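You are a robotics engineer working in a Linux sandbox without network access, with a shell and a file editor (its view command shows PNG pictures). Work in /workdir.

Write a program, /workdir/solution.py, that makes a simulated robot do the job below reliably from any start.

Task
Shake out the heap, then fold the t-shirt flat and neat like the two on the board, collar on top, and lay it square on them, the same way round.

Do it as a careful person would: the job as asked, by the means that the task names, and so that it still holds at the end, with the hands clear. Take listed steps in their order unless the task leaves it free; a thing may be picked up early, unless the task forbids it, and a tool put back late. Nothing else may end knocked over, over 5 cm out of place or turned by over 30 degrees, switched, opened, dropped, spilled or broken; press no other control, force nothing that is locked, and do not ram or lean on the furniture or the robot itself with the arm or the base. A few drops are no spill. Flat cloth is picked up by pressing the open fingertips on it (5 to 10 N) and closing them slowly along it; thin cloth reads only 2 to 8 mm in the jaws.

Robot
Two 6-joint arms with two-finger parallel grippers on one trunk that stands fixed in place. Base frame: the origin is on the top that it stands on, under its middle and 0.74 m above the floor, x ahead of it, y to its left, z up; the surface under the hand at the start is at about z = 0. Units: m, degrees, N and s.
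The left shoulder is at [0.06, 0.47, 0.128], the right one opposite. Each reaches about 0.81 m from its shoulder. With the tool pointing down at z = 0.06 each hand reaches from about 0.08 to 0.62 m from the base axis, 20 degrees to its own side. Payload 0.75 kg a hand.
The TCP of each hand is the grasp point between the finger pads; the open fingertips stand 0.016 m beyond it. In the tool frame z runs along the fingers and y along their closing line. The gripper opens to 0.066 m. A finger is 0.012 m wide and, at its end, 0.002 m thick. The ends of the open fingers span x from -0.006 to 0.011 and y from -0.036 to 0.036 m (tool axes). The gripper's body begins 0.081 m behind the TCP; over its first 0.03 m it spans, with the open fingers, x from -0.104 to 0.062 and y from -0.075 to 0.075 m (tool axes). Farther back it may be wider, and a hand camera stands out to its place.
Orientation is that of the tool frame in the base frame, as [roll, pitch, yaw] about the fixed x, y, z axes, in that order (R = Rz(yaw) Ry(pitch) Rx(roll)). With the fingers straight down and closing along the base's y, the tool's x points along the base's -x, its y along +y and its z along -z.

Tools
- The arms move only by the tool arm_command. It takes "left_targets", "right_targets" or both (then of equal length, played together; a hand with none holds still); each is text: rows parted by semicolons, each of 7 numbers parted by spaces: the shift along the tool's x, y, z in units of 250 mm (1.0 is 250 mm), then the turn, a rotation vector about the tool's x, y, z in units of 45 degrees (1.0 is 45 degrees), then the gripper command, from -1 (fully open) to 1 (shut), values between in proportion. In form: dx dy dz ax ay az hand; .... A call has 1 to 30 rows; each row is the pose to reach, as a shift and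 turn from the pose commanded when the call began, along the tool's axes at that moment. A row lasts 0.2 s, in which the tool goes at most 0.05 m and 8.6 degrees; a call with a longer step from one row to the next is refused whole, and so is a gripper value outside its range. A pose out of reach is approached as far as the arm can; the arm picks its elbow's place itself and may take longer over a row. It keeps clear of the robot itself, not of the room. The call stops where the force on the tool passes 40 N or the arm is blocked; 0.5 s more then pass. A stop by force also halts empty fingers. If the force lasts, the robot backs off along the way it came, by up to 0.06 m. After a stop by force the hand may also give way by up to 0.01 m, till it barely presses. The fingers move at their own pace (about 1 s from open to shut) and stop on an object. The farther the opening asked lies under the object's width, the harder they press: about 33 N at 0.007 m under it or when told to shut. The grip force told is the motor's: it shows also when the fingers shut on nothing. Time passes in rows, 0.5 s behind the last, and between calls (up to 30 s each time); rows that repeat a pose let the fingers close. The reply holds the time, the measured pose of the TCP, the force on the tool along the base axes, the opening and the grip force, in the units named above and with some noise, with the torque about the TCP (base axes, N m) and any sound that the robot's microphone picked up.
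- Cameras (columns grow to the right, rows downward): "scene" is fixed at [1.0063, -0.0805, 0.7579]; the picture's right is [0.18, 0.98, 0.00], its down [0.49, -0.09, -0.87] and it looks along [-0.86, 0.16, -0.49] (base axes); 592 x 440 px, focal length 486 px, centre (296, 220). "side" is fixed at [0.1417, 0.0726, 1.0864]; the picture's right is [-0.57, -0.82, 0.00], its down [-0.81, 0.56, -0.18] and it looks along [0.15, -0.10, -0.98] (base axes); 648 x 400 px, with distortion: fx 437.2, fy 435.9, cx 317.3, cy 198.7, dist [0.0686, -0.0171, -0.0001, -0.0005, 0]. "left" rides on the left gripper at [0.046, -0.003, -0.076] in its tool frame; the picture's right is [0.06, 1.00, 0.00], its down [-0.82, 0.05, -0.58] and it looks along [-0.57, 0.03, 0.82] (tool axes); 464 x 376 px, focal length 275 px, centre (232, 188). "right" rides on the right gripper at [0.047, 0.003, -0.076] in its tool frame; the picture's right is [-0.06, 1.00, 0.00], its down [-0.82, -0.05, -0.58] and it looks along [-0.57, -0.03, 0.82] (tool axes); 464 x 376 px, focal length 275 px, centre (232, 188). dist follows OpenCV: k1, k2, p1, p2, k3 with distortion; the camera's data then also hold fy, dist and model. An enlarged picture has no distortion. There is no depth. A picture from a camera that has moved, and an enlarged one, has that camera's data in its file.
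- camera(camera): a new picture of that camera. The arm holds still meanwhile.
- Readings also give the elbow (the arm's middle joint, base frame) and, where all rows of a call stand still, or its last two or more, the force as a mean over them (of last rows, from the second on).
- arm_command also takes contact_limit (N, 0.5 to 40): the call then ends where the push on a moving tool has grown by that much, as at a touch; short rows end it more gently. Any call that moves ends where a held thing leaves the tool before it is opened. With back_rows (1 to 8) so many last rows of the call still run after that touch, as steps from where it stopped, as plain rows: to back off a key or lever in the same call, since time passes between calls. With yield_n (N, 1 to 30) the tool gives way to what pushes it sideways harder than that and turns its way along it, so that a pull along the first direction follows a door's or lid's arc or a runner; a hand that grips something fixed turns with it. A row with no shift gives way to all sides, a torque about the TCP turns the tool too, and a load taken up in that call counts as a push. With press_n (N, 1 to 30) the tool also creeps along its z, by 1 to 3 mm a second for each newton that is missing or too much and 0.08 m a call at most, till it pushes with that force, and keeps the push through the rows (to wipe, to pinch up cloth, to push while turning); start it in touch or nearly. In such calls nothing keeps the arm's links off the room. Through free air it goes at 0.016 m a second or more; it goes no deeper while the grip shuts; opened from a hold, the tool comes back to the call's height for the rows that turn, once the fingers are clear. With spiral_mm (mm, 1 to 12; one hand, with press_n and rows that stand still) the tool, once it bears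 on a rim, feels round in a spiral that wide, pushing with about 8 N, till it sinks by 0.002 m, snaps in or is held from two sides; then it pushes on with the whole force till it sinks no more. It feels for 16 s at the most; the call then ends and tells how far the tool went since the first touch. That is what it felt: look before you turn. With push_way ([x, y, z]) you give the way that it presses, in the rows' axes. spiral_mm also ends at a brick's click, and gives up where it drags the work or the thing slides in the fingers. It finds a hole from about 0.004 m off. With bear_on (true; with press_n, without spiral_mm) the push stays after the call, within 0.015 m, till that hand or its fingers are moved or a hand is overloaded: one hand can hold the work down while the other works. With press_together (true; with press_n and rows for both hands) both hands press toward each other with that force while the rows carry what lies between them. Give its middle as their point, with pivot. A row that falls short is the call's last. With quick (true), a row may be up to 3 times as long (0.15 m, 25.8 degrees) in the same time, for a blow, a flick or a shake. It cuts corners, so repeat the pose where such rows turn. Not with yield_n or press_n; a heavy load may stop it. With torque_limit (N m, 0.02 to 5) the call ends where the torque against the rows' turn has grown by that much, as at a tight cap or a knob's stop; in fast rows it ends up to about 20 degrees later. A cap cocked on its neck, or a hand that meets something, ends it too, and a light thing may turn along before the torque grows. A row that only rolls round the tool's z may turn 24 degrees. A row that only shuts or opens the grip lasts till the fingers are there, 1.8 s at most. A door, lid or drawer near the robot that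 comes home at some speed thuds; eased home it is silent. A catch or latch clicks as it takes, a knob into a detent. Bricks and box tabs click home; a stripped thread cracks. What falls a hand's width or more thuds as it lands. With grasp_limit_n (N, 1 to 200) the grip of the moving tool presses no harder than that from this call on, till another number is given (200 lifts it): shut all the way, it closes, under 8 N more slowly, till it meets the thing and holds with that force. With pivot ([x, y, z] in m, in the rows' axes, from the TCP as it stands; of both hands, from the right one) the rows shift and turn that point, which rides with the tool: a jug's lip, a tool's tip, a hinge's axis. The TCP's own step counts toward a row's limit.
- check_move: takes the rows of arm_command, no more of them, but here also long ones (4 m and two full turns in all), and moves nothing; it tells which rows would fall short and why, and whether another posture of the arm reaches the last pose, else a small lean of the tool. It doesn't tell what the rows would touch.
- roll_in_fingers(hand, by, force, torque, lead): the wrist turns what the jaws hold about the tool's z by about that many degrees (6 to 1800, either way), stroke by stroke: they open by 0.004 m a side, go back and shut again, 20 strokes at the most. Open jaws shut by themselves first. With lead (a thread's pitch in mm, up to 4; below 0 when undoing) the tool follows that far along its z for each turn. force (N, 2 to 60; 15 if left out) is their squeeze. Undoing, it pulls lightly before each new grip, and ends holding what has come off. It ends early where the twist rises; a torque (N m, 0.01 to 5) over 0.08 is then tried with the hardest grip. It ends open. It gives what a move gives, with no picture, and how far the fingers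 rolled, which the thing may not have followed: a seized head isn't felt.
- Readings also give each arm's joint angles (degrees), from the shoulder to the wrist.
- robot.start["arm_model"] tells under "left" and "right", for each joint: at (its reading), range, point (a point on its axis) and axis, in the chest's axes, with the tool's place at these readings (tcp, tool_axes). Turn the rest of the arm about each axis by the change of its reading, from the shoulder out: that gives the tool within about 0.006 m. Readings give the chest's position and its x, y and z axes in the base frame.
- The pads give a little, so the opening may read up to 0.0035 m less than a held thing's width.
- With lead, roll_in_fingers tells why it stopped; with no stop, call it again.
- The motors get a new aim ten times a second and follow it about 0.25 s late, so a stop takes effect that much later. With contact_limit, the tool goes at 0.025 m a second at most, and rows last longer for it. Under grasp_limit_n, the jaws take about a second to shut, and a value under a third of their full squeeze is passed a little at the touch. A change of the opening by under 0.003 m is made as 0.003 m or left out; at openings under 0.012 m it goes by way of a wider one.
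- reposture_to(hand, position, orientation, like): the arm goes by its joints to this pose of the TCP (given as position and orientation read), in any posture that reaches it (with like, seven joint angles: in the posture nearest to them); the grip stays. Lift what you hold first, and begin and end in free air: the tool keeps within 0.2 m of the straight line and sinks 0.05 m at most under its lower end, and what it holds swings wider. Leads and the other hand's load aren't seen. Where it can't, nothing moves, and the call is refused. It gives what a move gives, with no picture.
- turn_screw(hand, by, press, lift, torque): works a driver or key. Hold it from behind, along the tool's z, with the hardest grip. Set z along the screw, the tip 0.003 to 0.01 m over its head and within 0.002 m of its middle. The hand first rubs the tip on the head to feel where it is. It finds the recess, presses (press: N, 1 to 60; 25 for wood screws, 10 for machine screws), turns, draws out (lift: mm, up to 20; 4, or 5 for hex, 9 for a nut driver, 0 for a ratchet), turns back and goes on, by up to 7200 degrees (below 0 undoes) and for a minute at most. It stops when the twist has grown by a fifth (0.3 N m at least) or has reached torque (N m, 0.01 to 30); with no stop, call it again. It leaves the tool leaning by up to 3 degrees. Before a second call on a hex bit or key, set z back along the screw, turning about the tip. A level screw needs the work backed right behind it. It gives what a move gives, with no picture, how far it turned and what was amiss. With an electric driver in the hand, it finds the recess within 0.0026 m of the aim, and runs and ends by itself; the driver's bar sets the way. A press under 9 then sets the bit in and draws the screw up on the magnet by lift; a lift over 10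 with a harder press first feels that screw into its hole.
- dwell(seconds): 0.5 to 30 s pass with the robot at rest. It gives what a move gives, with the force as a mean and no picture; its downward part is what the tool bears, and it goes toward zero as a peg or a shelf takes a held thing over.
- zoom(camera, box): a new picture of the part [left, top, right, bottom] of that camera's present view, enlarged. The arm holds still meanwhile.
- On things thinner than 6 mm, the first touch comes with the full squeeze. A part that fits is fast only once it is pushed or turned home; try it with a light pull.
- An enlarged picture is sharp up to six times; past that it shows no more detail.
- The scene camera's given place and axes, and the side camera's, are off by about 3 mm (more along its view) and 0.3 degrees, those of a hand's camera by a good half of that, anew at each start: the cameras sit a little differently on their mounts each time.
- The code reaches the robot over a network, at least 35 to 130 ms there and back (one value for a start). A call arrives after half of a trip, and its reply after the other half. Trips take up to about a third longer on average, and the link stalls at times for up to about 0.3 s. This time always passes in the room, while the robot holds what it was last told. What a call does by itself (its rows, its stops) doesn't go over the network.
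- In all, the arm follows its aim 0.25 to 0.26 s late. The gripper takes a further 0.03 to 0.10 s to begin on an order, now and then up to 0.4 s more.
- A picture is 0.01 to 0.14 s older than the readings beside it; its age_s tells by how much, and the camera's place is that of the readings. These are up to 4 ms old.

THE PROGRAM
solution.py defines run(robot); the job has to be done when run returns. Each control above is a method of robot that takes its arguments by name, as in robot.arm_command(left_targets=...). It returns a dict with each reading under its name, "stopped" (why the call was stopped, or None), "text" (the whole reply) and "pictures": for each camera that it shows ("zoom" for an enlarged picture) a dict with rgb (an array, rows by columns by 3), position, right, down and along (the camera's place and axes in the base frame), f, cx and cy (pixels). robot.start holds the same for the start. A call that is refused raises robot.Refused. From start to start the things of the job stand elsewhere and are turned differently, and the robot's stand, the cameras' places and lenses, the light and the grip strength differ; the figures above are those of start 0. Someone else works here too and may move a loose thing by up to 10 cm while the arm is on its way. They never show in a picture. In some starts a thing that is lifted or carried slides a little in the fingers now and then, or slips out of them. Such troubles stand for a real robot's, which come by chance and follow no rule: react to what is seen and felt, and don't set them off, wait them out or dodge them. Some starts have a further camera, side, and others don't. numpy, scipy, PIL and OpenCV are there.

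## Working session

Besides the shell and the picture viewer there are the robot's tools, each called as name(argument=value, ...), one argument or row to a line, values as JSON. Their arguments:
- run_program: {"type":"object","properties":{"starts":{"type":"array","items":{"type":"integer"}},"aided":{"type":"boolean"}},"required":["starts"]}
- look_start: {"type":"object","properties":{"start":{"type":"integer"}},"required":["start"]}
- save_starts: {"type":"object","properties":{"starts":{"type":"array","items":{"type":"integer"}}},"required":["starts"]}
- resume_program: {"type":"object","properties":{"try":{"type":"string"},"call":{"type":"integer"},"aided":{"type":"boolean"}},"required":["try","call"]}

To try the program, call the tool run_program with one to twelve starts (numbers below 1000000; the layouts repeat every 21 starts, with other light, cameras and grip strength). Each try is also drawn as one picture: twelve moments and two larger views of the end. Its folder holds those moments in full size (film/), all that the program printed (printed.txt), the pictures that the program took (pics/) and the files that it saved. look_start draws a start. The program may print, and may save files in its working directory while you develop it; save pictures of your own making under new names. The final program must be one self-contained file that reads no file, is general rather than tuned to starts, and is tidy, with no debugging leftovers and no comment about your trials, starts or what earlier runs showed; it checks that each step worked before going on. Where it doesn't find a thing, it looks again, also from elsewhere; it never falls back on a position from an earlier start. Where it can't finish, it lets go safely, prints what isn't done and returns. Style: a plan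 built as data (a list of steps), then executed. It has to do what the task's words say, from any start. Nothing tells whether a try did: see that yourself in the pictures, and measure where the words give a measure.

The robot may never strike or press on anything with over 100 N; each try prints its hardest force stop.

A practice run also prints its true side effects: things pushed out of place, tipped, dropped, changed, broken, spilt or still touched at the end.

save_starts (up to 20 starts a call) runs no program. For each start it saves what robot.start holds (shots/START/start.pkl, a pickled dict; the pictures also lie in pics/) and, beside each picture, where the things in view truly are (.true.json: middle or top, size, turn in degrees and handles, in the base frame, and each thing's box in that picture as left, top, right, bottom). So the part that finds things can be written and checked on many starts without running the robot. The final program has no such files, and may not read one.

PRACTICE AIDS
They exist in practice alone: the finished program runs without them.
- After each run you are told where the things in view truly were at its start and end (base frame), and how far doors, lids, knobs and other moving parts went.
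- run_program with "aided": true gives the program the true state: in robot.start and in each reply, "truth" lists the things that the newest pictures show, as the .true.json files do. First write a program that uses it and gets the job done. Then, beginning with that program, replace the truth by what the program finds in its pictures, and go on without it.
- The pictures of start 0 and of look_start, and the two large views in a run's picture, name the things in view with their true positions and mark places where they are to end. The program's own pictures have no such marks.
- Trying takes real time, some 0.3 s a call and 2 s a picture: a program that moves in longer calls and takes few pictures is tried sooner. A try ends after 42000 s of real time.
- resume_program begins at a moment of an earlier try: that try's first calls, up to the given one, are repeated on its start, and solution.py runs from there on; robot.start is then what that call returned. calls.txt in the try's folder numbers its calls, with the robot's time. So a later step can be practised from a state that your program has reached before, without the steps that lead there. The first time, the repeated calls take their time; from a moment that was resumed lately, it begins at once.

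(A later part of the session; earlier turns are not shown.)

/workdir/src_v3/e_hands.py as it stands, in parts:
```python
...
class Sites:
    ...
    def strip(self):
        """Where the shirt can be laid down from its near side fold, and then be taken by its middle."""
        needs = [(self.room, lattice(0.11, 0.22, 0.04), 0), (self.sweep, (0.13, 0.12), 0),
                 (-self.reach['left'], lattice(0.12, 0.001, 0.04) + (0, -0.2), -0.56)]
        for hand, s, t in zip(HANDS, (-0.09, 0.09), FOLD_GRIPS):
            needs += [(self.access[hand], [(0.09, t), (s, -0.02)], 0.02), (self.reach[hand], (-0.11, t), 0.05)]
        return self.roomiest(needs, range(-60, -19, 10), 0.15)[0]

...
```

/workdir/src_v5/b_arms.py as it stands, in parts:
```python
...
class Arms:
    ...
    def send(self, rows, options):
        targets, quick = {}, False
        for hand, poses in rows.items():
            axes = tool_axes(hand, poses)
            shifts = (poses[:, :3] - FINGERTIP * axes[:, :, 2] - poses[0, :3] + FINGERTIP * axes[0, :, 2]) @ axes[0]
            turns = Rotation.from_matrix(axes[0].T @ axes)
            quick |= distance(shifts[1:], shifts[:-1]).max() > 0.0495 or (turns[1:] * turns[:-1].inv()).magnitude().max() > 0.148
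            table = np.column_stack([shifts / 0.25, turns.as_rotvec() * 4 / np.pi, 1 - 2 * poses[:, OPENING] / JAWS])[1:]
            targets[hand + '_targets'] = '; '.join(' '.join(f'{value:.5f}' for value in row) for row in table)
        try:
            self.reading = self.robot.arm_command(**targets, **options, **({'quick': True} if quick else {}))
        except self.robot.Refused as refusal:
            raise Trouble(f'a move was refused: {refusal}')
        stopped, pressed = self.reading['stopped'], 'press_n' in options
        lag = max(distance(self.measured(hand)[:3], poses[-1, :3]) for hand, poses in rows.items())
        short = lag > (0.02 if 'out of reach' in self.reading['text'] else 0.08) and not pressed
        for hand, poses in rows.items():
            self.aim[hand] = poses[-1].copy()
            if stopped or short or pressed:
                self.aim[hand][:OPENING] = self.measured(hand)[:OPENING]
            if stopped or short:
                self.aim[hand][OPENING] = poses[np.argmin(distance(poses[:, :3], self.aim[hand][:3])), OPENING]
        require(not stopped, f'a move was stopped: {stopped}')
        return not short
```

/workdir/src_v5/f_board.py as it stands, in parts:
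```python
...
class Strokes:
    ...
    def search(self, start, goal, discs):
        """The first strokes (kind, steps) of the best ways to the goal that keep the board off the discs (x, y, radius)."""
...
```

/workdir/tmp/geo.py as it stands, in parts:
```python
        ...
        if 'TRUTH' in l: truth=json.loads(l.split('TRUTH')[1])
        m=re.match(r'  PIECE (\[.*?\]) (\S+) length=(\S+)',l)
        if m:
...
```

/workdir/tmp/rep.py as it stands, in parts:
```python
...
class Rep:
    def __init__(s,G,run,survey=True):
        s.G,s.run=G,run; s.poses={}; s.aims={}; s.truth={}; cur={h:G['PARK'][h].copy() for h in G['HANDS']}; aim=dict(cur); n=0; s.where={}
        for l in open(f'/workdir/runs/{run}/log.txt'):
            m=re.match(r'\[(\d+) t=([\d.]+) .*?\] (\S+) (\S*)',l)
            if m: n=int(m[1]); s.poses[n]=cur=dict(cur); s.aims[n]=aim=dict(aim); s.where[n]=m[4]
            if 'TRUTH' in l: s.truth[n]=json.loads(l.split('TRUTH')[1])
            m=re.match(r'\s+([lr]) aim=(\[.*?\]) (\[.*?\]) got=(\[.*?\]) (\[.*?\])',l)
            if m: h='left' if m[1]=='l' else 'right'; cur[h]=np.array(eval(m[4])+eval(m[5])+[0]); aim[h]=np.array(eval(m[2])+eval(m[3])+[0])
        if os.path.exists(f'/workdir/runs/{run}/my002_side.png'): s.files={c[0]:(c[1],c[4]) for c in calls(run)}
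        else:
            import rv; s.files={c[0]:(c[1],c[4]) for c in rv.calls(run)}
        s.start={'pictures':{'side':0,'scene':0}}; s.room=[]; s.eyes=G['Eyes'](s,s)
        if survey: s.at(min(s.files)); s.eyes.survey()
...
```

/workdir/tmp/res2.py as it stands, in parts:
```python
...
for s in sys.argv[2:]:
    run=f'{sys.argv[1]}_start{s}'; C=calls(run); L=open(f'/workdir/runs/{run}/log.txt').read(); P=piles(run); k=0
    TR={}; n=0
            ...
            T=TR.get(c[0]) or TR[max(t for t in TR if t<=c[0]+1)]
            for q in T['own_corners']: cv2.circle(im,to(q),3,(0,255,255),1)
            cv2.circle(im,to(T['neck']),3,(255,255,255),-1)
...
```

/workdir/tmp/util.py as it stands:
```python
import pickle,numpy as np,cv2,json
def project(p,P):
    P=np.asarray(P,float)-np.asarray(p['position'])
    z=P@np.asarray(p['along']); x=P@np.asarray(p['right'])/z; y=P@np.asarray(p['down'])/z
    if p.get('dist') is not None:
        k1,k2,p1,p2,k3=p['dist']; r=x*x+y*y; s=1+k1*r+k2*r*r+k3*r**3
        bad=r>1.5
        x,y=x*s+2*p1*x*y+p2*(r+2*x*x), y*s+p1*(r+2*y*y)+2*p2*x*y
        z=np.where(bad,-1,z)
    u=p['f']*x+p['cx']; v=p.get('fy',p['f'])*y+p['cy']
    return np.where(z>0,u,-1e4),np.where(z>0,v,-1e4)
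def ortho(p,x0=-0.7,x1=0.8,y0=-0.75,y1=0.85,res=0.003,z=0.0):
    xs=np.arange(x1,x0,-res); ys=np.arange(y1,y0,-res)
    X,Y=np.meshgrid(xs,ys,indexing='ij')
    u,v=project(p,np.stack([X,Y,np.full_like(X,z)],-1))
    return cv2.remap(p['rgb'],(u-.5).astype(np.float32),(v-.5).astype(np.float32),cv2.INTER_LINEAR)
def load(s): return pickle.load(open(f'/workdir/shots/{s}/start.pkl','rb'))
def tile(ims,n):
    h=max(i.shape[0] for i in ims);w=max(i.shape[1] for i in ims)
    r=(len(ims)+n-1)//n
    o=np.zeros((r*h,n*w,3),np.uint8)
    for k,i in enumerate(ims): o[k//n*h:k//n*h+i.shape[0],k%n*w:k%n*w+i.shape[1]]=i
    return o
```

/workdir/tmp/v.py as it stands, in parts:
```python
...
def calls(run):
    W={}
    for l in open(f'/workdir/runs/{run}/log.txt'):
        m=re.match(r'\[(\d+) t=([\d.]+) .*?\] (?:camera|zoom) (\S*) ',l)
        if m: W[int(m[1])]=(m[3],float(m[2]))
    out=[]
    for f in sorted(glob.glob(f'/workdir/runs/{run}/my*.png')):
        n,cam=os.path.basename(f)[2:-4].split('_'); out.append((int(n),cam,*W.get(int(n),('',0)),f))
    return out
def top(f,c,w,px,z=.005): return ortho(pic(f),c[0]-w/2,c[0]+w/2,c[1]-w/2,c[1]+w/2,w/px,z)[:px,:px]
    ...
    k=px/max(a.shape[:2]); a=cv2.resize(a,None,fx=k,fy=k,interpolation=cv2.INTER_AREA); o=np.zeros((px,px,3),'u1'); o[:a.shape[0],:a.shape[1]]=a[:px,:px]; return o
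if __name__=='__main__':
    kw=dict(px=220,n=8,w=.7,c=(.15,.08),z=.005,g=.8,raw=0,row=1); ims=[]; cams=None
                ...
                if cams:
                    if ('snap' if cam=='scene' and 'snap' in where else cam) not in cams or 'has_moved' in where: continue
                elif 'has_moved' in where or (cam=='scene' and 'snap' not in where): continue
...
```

View /workdir/tmp/o.png

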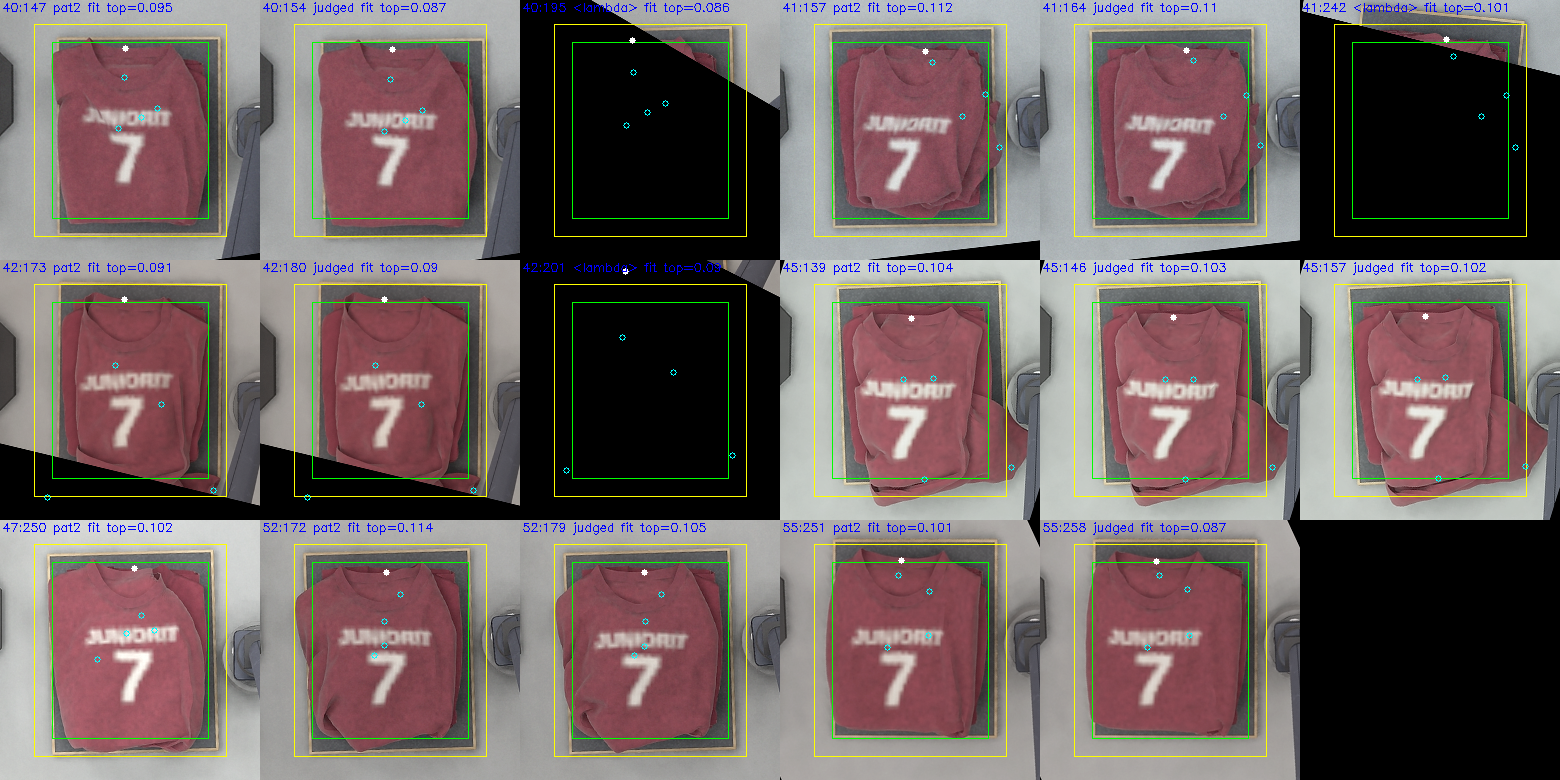

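```bash
cd /workdir/tmp; cat > seq.py <<'EOF'
"""seq.py RUN lanes[:lo:hi] : the view after each lay/trail, with kind and the true grips"""
from v import *
def parse(run):
    n=0; TR={}; got={}; ev=[]; cur={}; W={}; T={}
    for l in open(f'/workdir/runs/{run}/log.txt'):
        m=re.match(r'\[(\d+) t=([\d.]+) .*?\] (\S+) (\S*)',l)
        if m: n=int(m[1]); got[n]=cur=dict(cur); W[n]=m[4]; T[n]=float(m[2])
        if 'TRUTH' in l: TR[n]=json.loads(l.split('TRUTH')[1])
        m=re.match(r'\s+([lr]) aim=(\[.*?\]) (\[.*?\]) got=(\[.*?\])',l)
        if m: cur[m[1]]=np.array(eval(m[4]))
        m=re.match(r'  LAY n=(\d+) t=\d+ (\w+) (.*)',l)
        if m: ev.append((n,m[2]+('-' if m[3].strip().endswith('-1)') else '')))
        if 'arm_command' in l and 'trail/carry' in l: ev.append((n,'trail'))
    return TR,got,ev,W,T
def lab(t,p):
    P=np.array(t['own_corners']+[t['neck']]); e=np.linalg.norm(P-p,axis=1); k=e.argmin(); return ('HhCcN'[k] if e[k]<.075 else '-')+(f'{e[k]*100:.0f}' if e[k]<.075 else '')
if __name__=='__main__':
    px=int(os.environ.get('PX',175)); N=int(os.environ.get('N',9)); ims=[]; c=(.19,.09); w=.74
    for a in sys.argv[2:]:
        s,*r=a.split(':'); lo,hi=map(int,r) if r else (0,999); run=f'{sys.argv[1]}_start{s}'; TR,got,ev,W,T=parse(run); C=calls(run)
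        for n,kind in ev:
            k=next((i for i,x in enumerate(C) if x[0]>n and x[1]=='side' and 'has_moved' not in x[2]),None)
            if k is None or not lo<=C[k][0]<=hi: continue
            m=C[k][0]; im=top(C[k][4],c,w,px); im=np.where(im.sum(2,keepdims=True)>0,im,top(C[k+1][4],c,w,px)) if k+1<len(C) else im
            im=(255*(im/255.)**.8).astype('u1').copy(); to=lambda q:(int((c[1]+w/2-q[1])/w*px),int((c[0]+w/2-q[0])/w*px)); t=TR.get(m+1) or TR[max(x for x in TR if x<=m)]
            for q,col in zip(t['own_corners']+[t['neck']],[(0,255,255),(0,120,255),(255,255,0),(255,150,0),(255,255,255)]): cv2.circle(im,to(q),2,col,-1)
            cv2.putText(im,f"{s}:{m} {kind} {lab(t,got[m]['l'])} {lab(t,got[m]['r'])}",(2,11),0,.4,(0,255,0),1); ims.append(im)
        while len(ims)%N and not os.environ.get('PACK'): ims.append(np.zeros((1,1,3),'u1'))
    cv2.imwrite('o.png',tile(ims,N)[...,::-1]); print(len(ims))
EOF
python seq.py 018 51 54 58
```

```text
63
```

View /workdir/tmp/o.png

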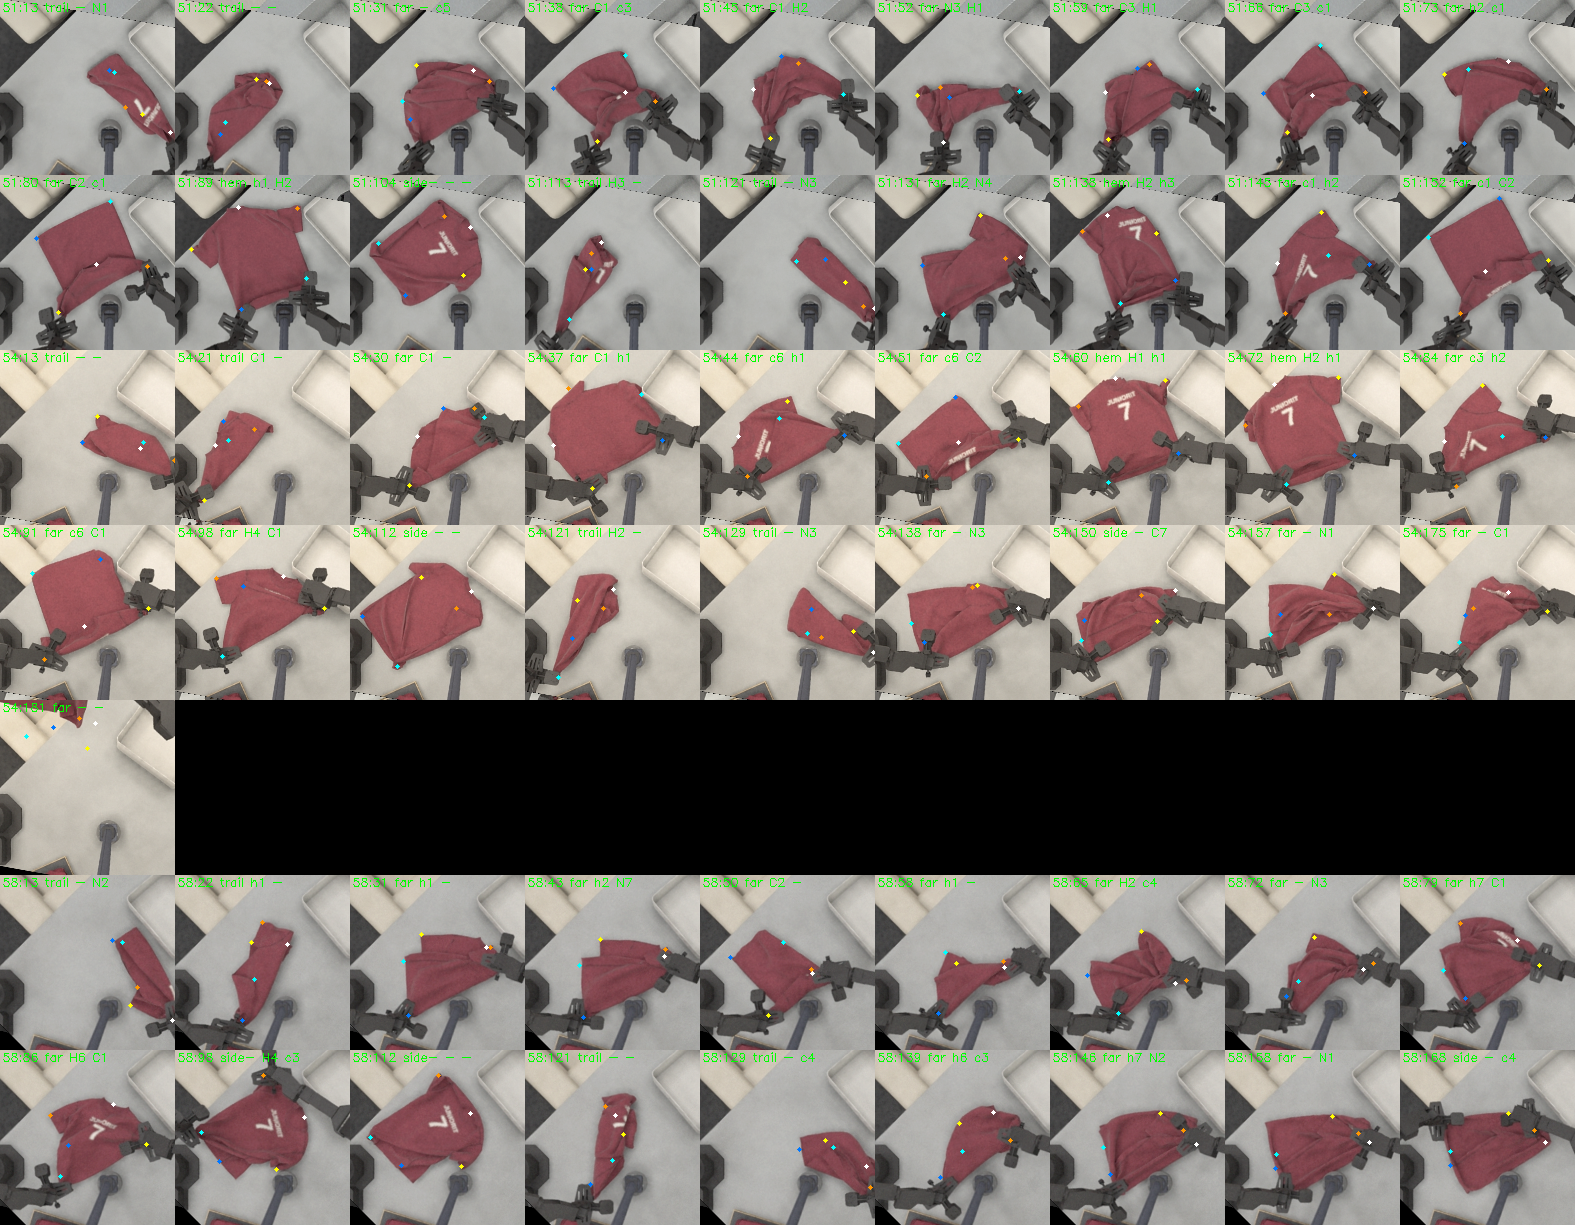

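```bash
cd /workdir/tmp; python seq.py 018 40 41 42 18
```

```text
54
```

View /workdir/tmp/o.png

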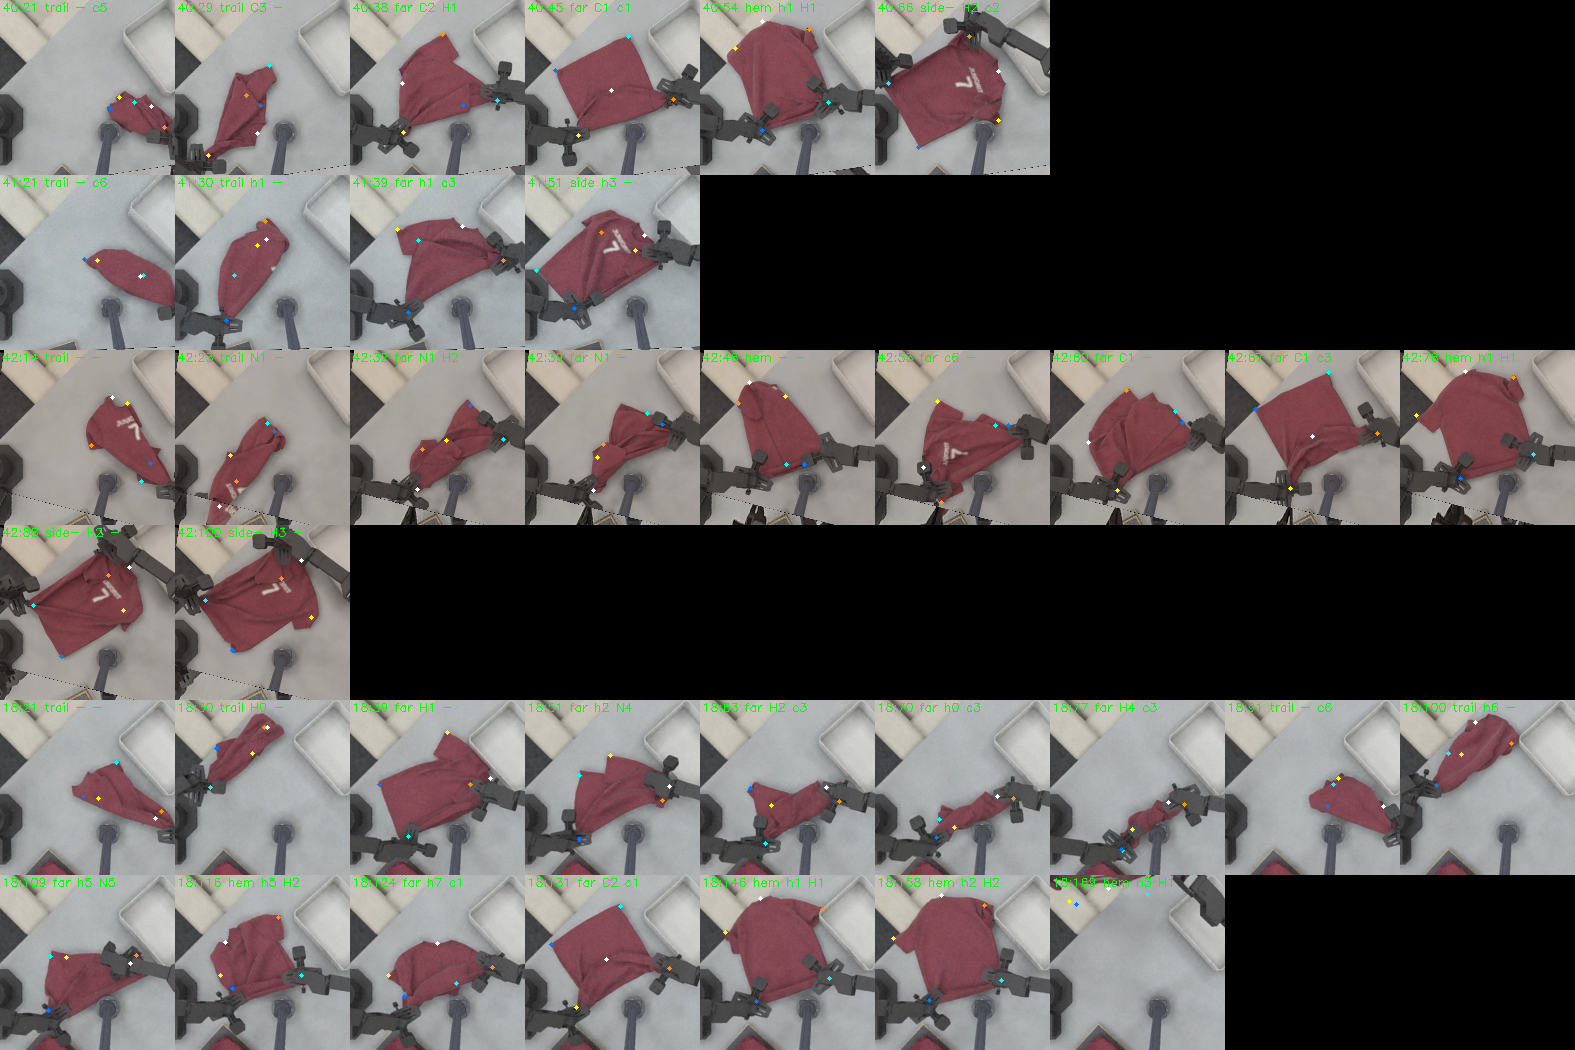

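```bash
cd /workdir/tmp; python seq.py 018 43 45 47 52 55; for s in 18 54; do echo $s; grep -E "CHOICE spread|MIDDLE|LAY" ../runs/018_start$s/log.txt | grep -B1 -A0 -E "LAY" | grep -E "side" | cut -c1-230 | head -8; done
```

```text
81
18
  CHOICE spread [(-0.9, 'by_corners:H,H'), (-0.7, 'by_corners:q,H'), (-0.6, 'by_corners:q,q'), (-0.5, 'by_corners:H,q')] ['by_side:-1 is not there', 'by_side:1 is not there', 'by_corners:H,H  would cross']
  CHOICE spread [(-0.6, 'by_corners:q,o'), (-0.5, 'by_corners:o,o'), (-0.5, 'by_corners:o,q'), (-0.5, 'by_corners:q,o')] ['by_side:-1 is not there', 'by_side:1 is not there']
  CHOICE spread [(-3.1, 'by_corners:H,H'), (-0.7, 'by_corners:o,H'), (-0.6, 'by_corners:o,H'), (-0.6, 'by_corners:o,H')] ['by_side:-1 e free table', 'by_side:1 or the hands', 'by_corners:H,H  would cross']
  CHOICE spread [(-3.1, 'by_corners:H,H'), (-0.9, 'by_corners:q,H'), (-0.6, 'by_corners:o,H'), (-0.4, 'by_corners:o,H')] ['by_side:-1 e free table', 'by_side:1 or the hands', 'by_corners:H,H  would cross']
54
  CHOICE spread [(-3.1, 'by_corners:H,H'), (-0.6, 'by_corners:o,H'), (-0.3, 'by_corners:o,H'), (999, 'by_corners:H,H  would cross')] ['by_side:-1 e free table', 'by_side:1 or the hands', 'by_corners:H,H  would cross']
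  CHOICE spread [(-0.5, 'by_corners:o,o'), (-0.5, 'by_corners:o,o'), (-0.4, 'by_corners:H,o'), (-0.4, 'by_corners:o,H')] ['by_side:-1 e free table', 'by_side:1 or the hands']
  CHOICE spread [(-4.1, 'by_side:-1'), (-0.8, 'by_corners:q,o'), (-0.7, 'by_corners:o,o'), (-0.5, 'by_corners:o,o')] ['by_side:1 is not there']
  LAY n=106 t=196 side (0.378, 0.38, 1)
  CHOICE spread [(-4.2, 'by_side:-1'), (-2.9, 'by_corners:H,H'), (-0.9, 'by_corners:H,q'), (-0.8, 'by_corners:H,q')] ['by_side:1 is not there', 'by_corners:H,H or the hands']
  LAY n=146 t=264 side (0.378, 0.38, 1)
  CHOICE spread [(-0.7, 'by_corners:o,q'), (-0.2, 'by_corners:o,o'), (0.0, 'by_corners:H,q'), (0.2, 'by_corners:H,o')] ['by_side:-1 is not there', 'by_side:1 is not there']
```

View /workdir/tmp/o.png

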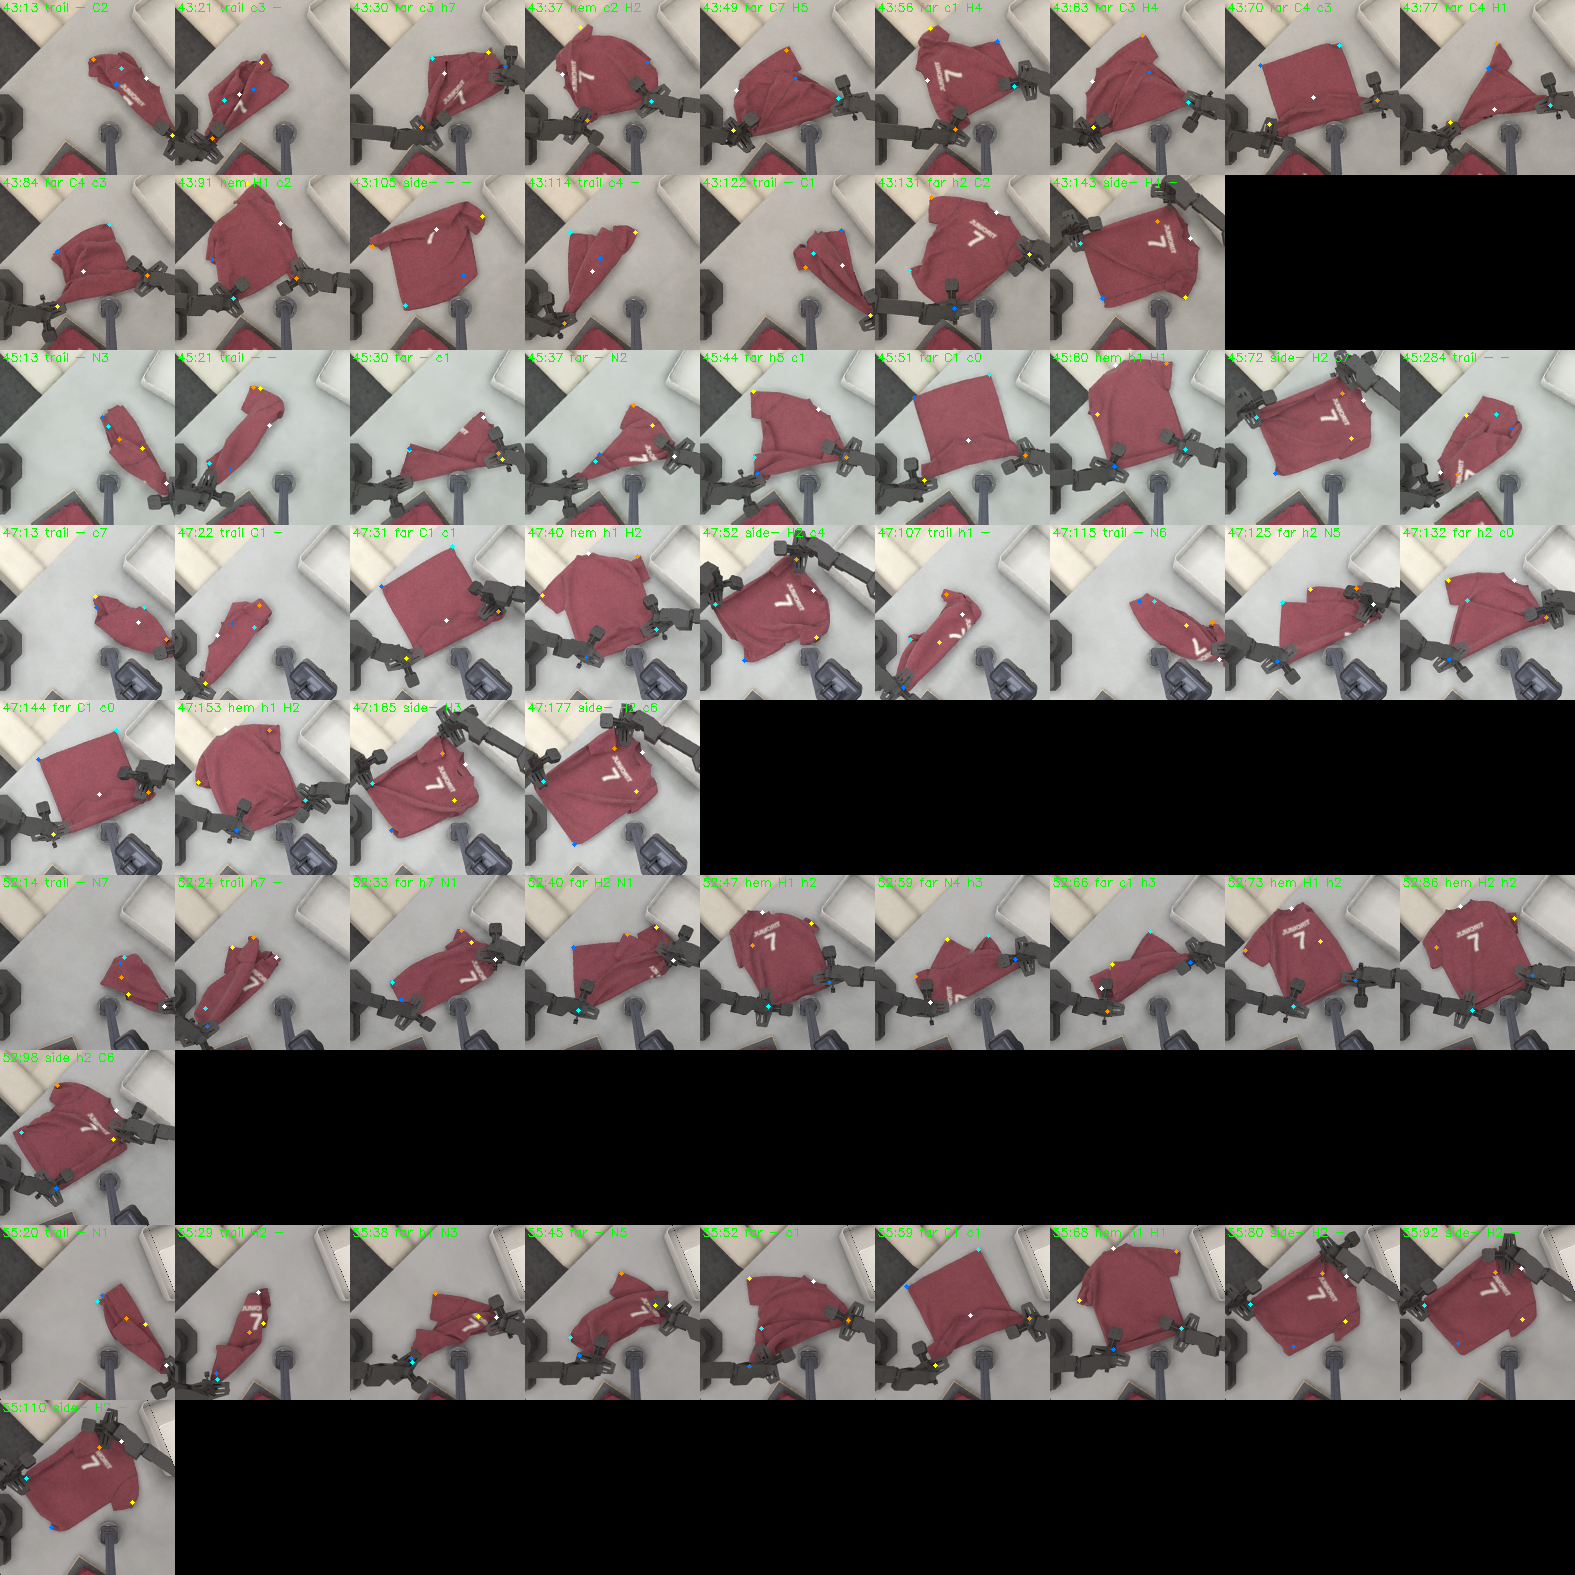

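```bash
cd /workdir/tmp; python pm3.py 018 40 41 42 43 45 47 52 55
```

```text
(no output)
```

View /workdir/tmp/o.png

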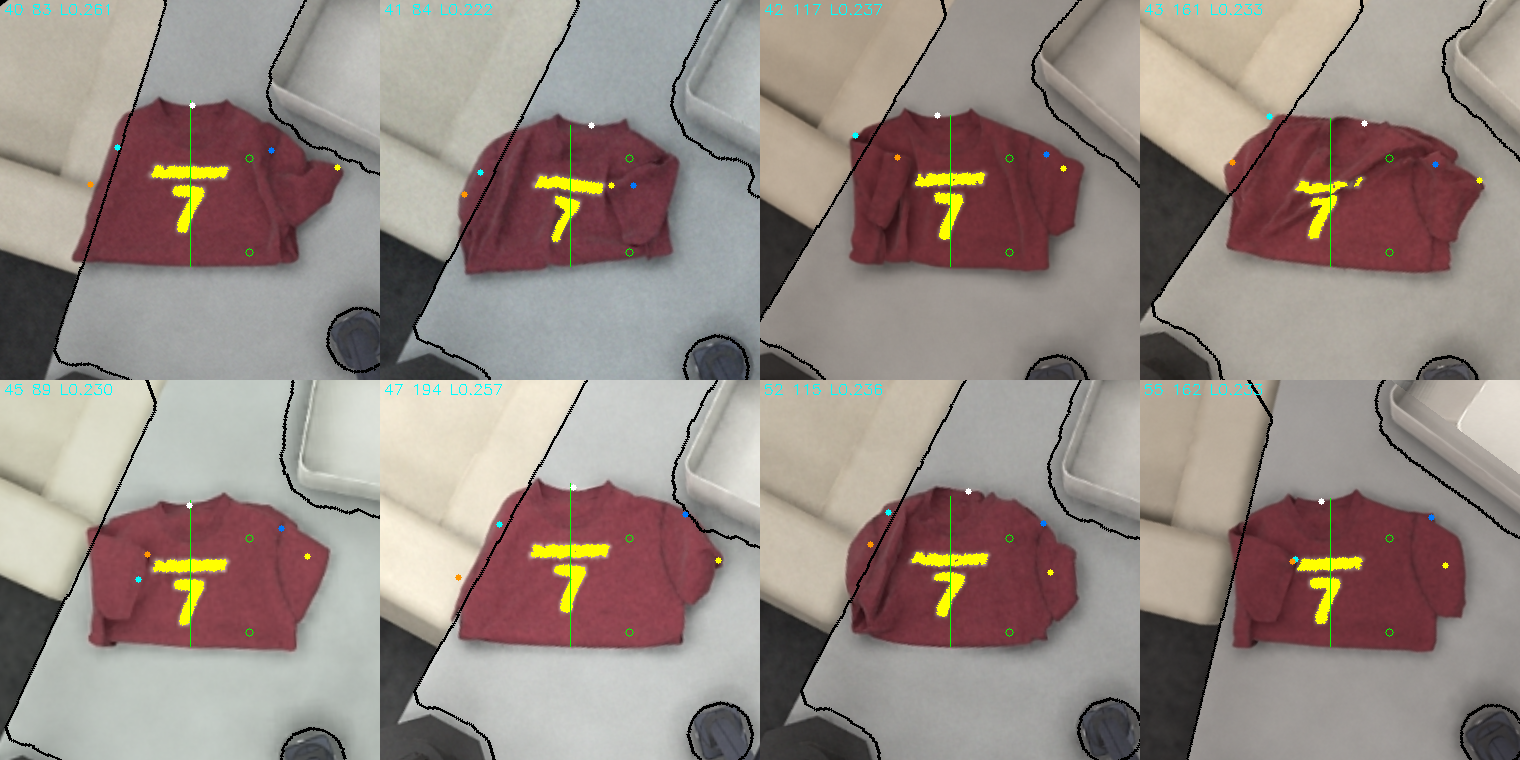

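```bash
cd /workdir/tmp; python v.py 018/42:100-173 018/45:72-139 018/40:66-147 018/41:70-157 018/47:177-250 cams=zscene px=300 n=5
```

```text
25
```

View /workdir/tmp/o.png

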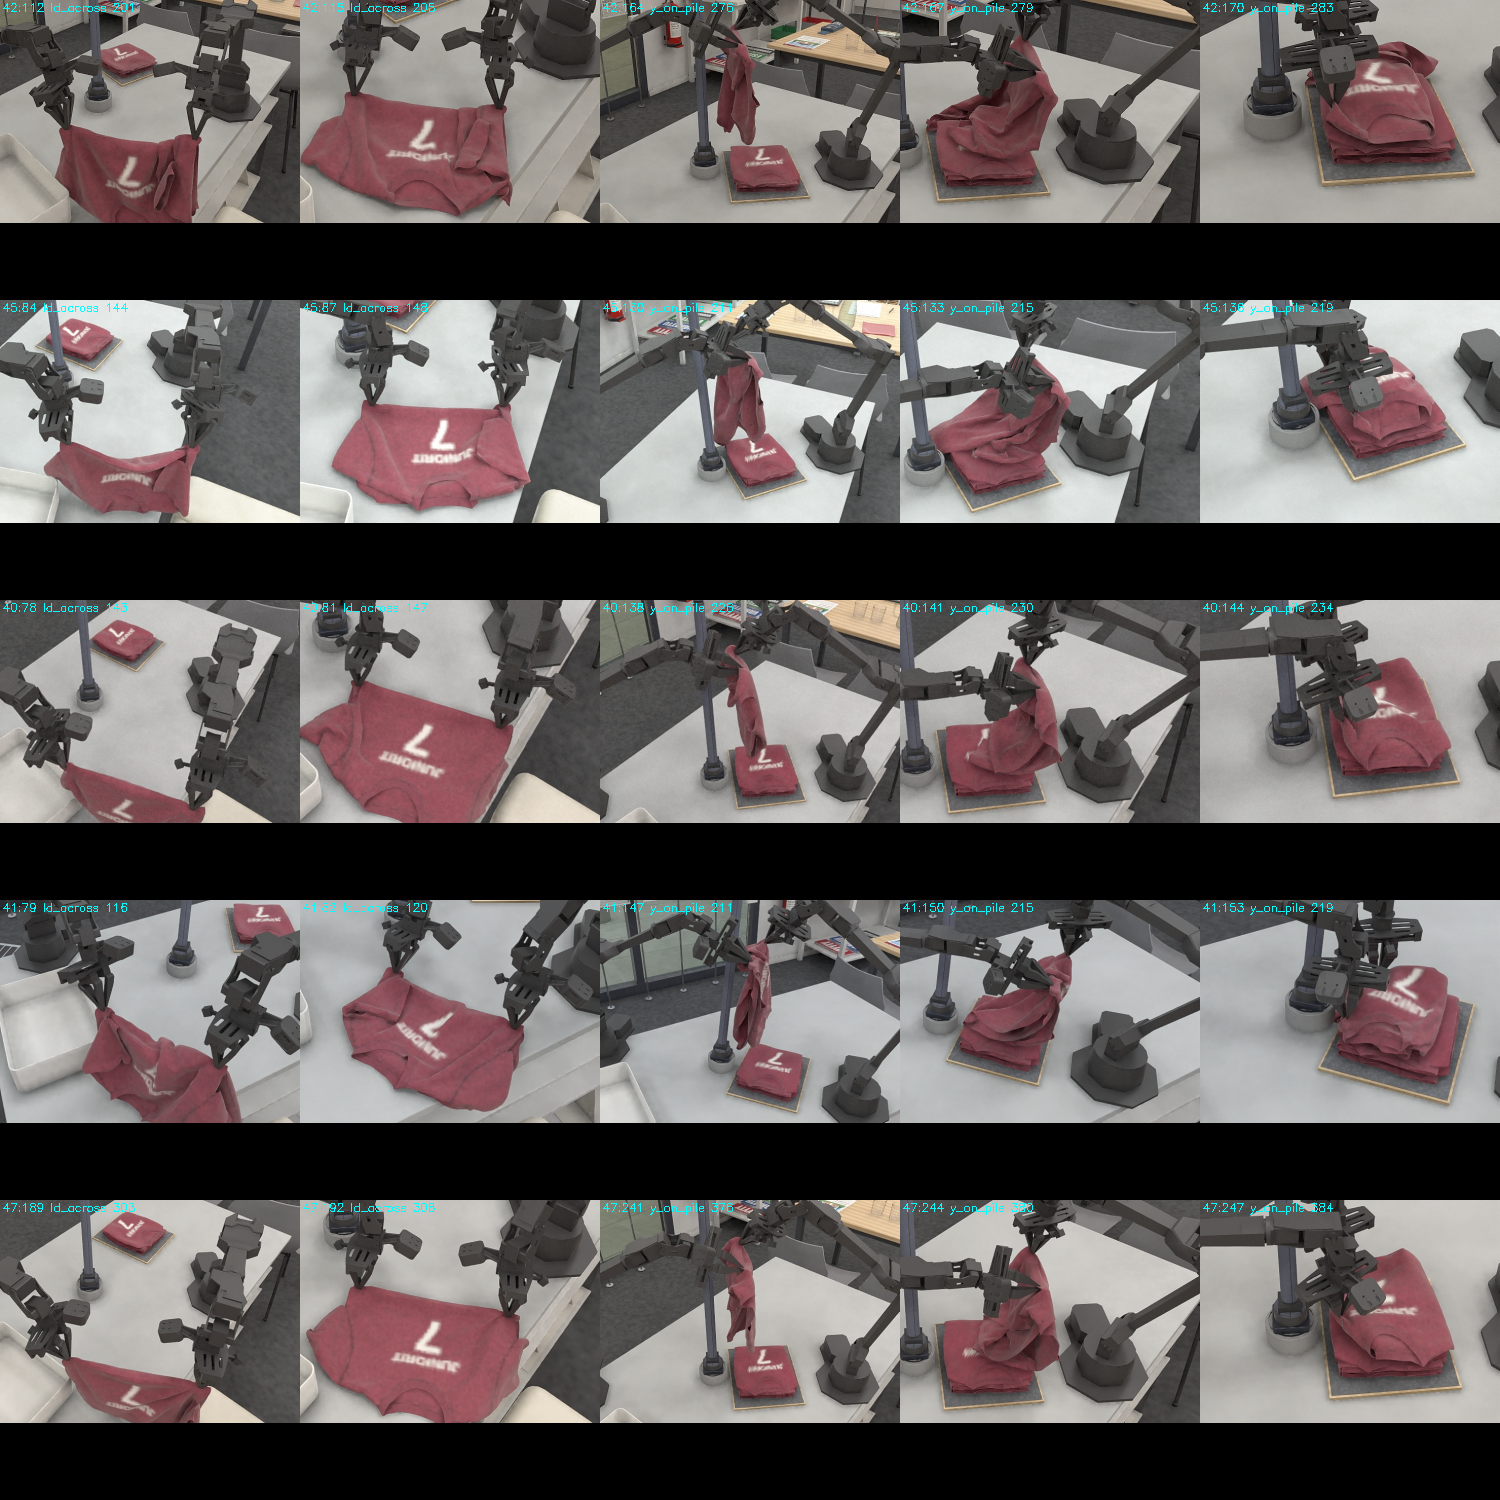

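```bash
cd /workdir/tmp; cat > zl.py <<'EOF'
from seq import *
def blocks(run):
    B={}; n=0
    for l in open(f'/workdir/runs/{run}/log.txt'):
        m=re.match(r'\[(\d+) ',l)
        if m: n=int(m[1]); B[n]=l
        elif n: B[n]+=l
    return B
def fr(o,a): a=np.radians(a); T=np.array([np.cos(a),np.sin(a)]); S=np.array([T[1],-T[0]]); return lambda q:np.round([(np.array(q[:2])-o)@S,(np.array(q[:2])-o)@T,*q[2:]],3)*1000
if __name__=='__main__':
  for a in sys.argv[1:]:
    run=a.replace('/','_start'); TR,got,ev,W,T=parse(run); B=blocks(run); F=None
    for n,b in B.items():
        m=re.search(r'PIECE (\[.*?\]) (\S+) length=(\S+)',b)
        if m: F=fr(np.array(eval(m[1])),float(m[2])); L=m[3]
        if 'lay_on_pile/pinch' in W[n] and 'press_n' in b and F:
            t0=TR[max(k for k in TR if k<n)]; op=re.findall(r'op=(\S+) gf=(\S+)',b); print(a,n,'L',L,'op',op,'l',F(got[n]['l']),'r',F(got[n]['r']),'hems',*[F(q) for q in t0['own_corners'][:2]]); F=None
            k=next((k for k in B if k>n and 'lay_on_pile/carry' in W[k] and 'zoom' in B[k][:60]),None)
            if k:
                l,r=got[k]['l'],got[k]['r']; G=fr(l[:2],np.degrees(np.arctan2(*(r-l)[1::-1]))); t=TR[k]
                print('      hang op',re.findall(r'op=(\S+)',B[k-1]),'r',G(r-(0,0,l[2])),'hems',*[G(np.array(q)-(0,0,l[2])) for q in t['own_corners']],'neck',G(np.array(t['neck'])-(0,0,l[2])))
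EOF
python zl.py 018/{40,41,42,43,45,47,52,55} 016/{21,22,26,28,29,31,39} | sed 's/\. / /g; s/\.\]/]/g; s/  */ /g' | tr -d "'"
```

```text
018/40 136 L 0.260 op [(0.0022, 20.0), (0.0068, 11.5)] l [95 26 7] r [ 88 154 1] hems [-114 187 -53] [129 182 2]
018/41 145 L 0.223 op [(0.0042, 5.8), (0.0067, 6.2)] l [96 28 5] r [ 87 171 9] hems [-142 148 -77] [100 128 1]
018/42 162 L 0.237 op [(0.0041, 4.7), (0.006, 4.1)] l [93 27 4] r [ 89 169 4] hems [-150 205 -10] [152 175 2]
018/43 221 L 0.232 op [(0.0061, 3.6), (0.0027, 33.1)] l [94 27 7] r [ 89 174 8] hems [-96 236 -16] [166 160 2]
018/45 128 L 0.230 op [(0.0053, 3.1), (0.003, 30.2)] l [92 29 7] r [ 90 171 2] hems [-82 105 2] [145 186 2]
018/47 239 L 0.258 op [(0.0028, 33.1), (0.0043, 33.1)] l [96 29 2] r [ 87 156 2] hems [-111 192 -57] [182 208 2]
018/52 160 L 0.236 op [(0.006, 6.0), (0.0034, 32.8)] l [97 28 6] r [ 86 171 7] hems [-97 211 -58] [148 192 2]
018/55 229 L 0.233 op [(0.0, 2.2), (0.0043, 33.3)] l [94 26 4] r [ 92 169 4] hems [-54 137 7] [161 204 2]
018/55 240 L 0.236 op [(0.0019, 32.9), (0.0076, 5.1)] l [96 25 4] r [ 91 168 4] hems [-53 140 7] [165 212 3]
016/21 193 L 0.257 op [(0.0073, 5.1), (0.0057, 5.6)] l [110 27 4] r [ 99 181 6] hems [-15 171 10] [159 192 2]
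016/22 218 L 0.242 op [(0.0075, 5.6), (0.0061, 4.8)] l [111 23 8] r [105 179 5] hems [-144 190 2] [134 178 5]
016/26 176 L 0.249 op [(0.005, 6.1), (0.0041, 31.4)] l [109 28 2] r [ 97 176 7] hems [-40 175 -54] [137 200 4]
016/28 134 L 0.247 op [(0.0046, 33.1), (0.0057, 32.7)] l [110 27 3] r [101 181 6] hems [-100 163 -49] [148 190 2]
016/29 189 L 0.262 op [(0.002, 32.3), (0.0063, 22.3)] l [109 25 3] r [100 176 5] hems [-132 154 -45] [137 198 8]
016/31 141 L 0.233 op [(0.002, 9.8), (0.0048, 16.4)] l [107 25 4] r [ 99 171 5] hems [-21 159 5] [153 124 4]
016/39 140 L 0.259 op [(0.0022, 13.2), (0.0022, 26.2)] l [108 27 5] r [102 182 3] hems [ -82 160 -111] [115 159 2]
```

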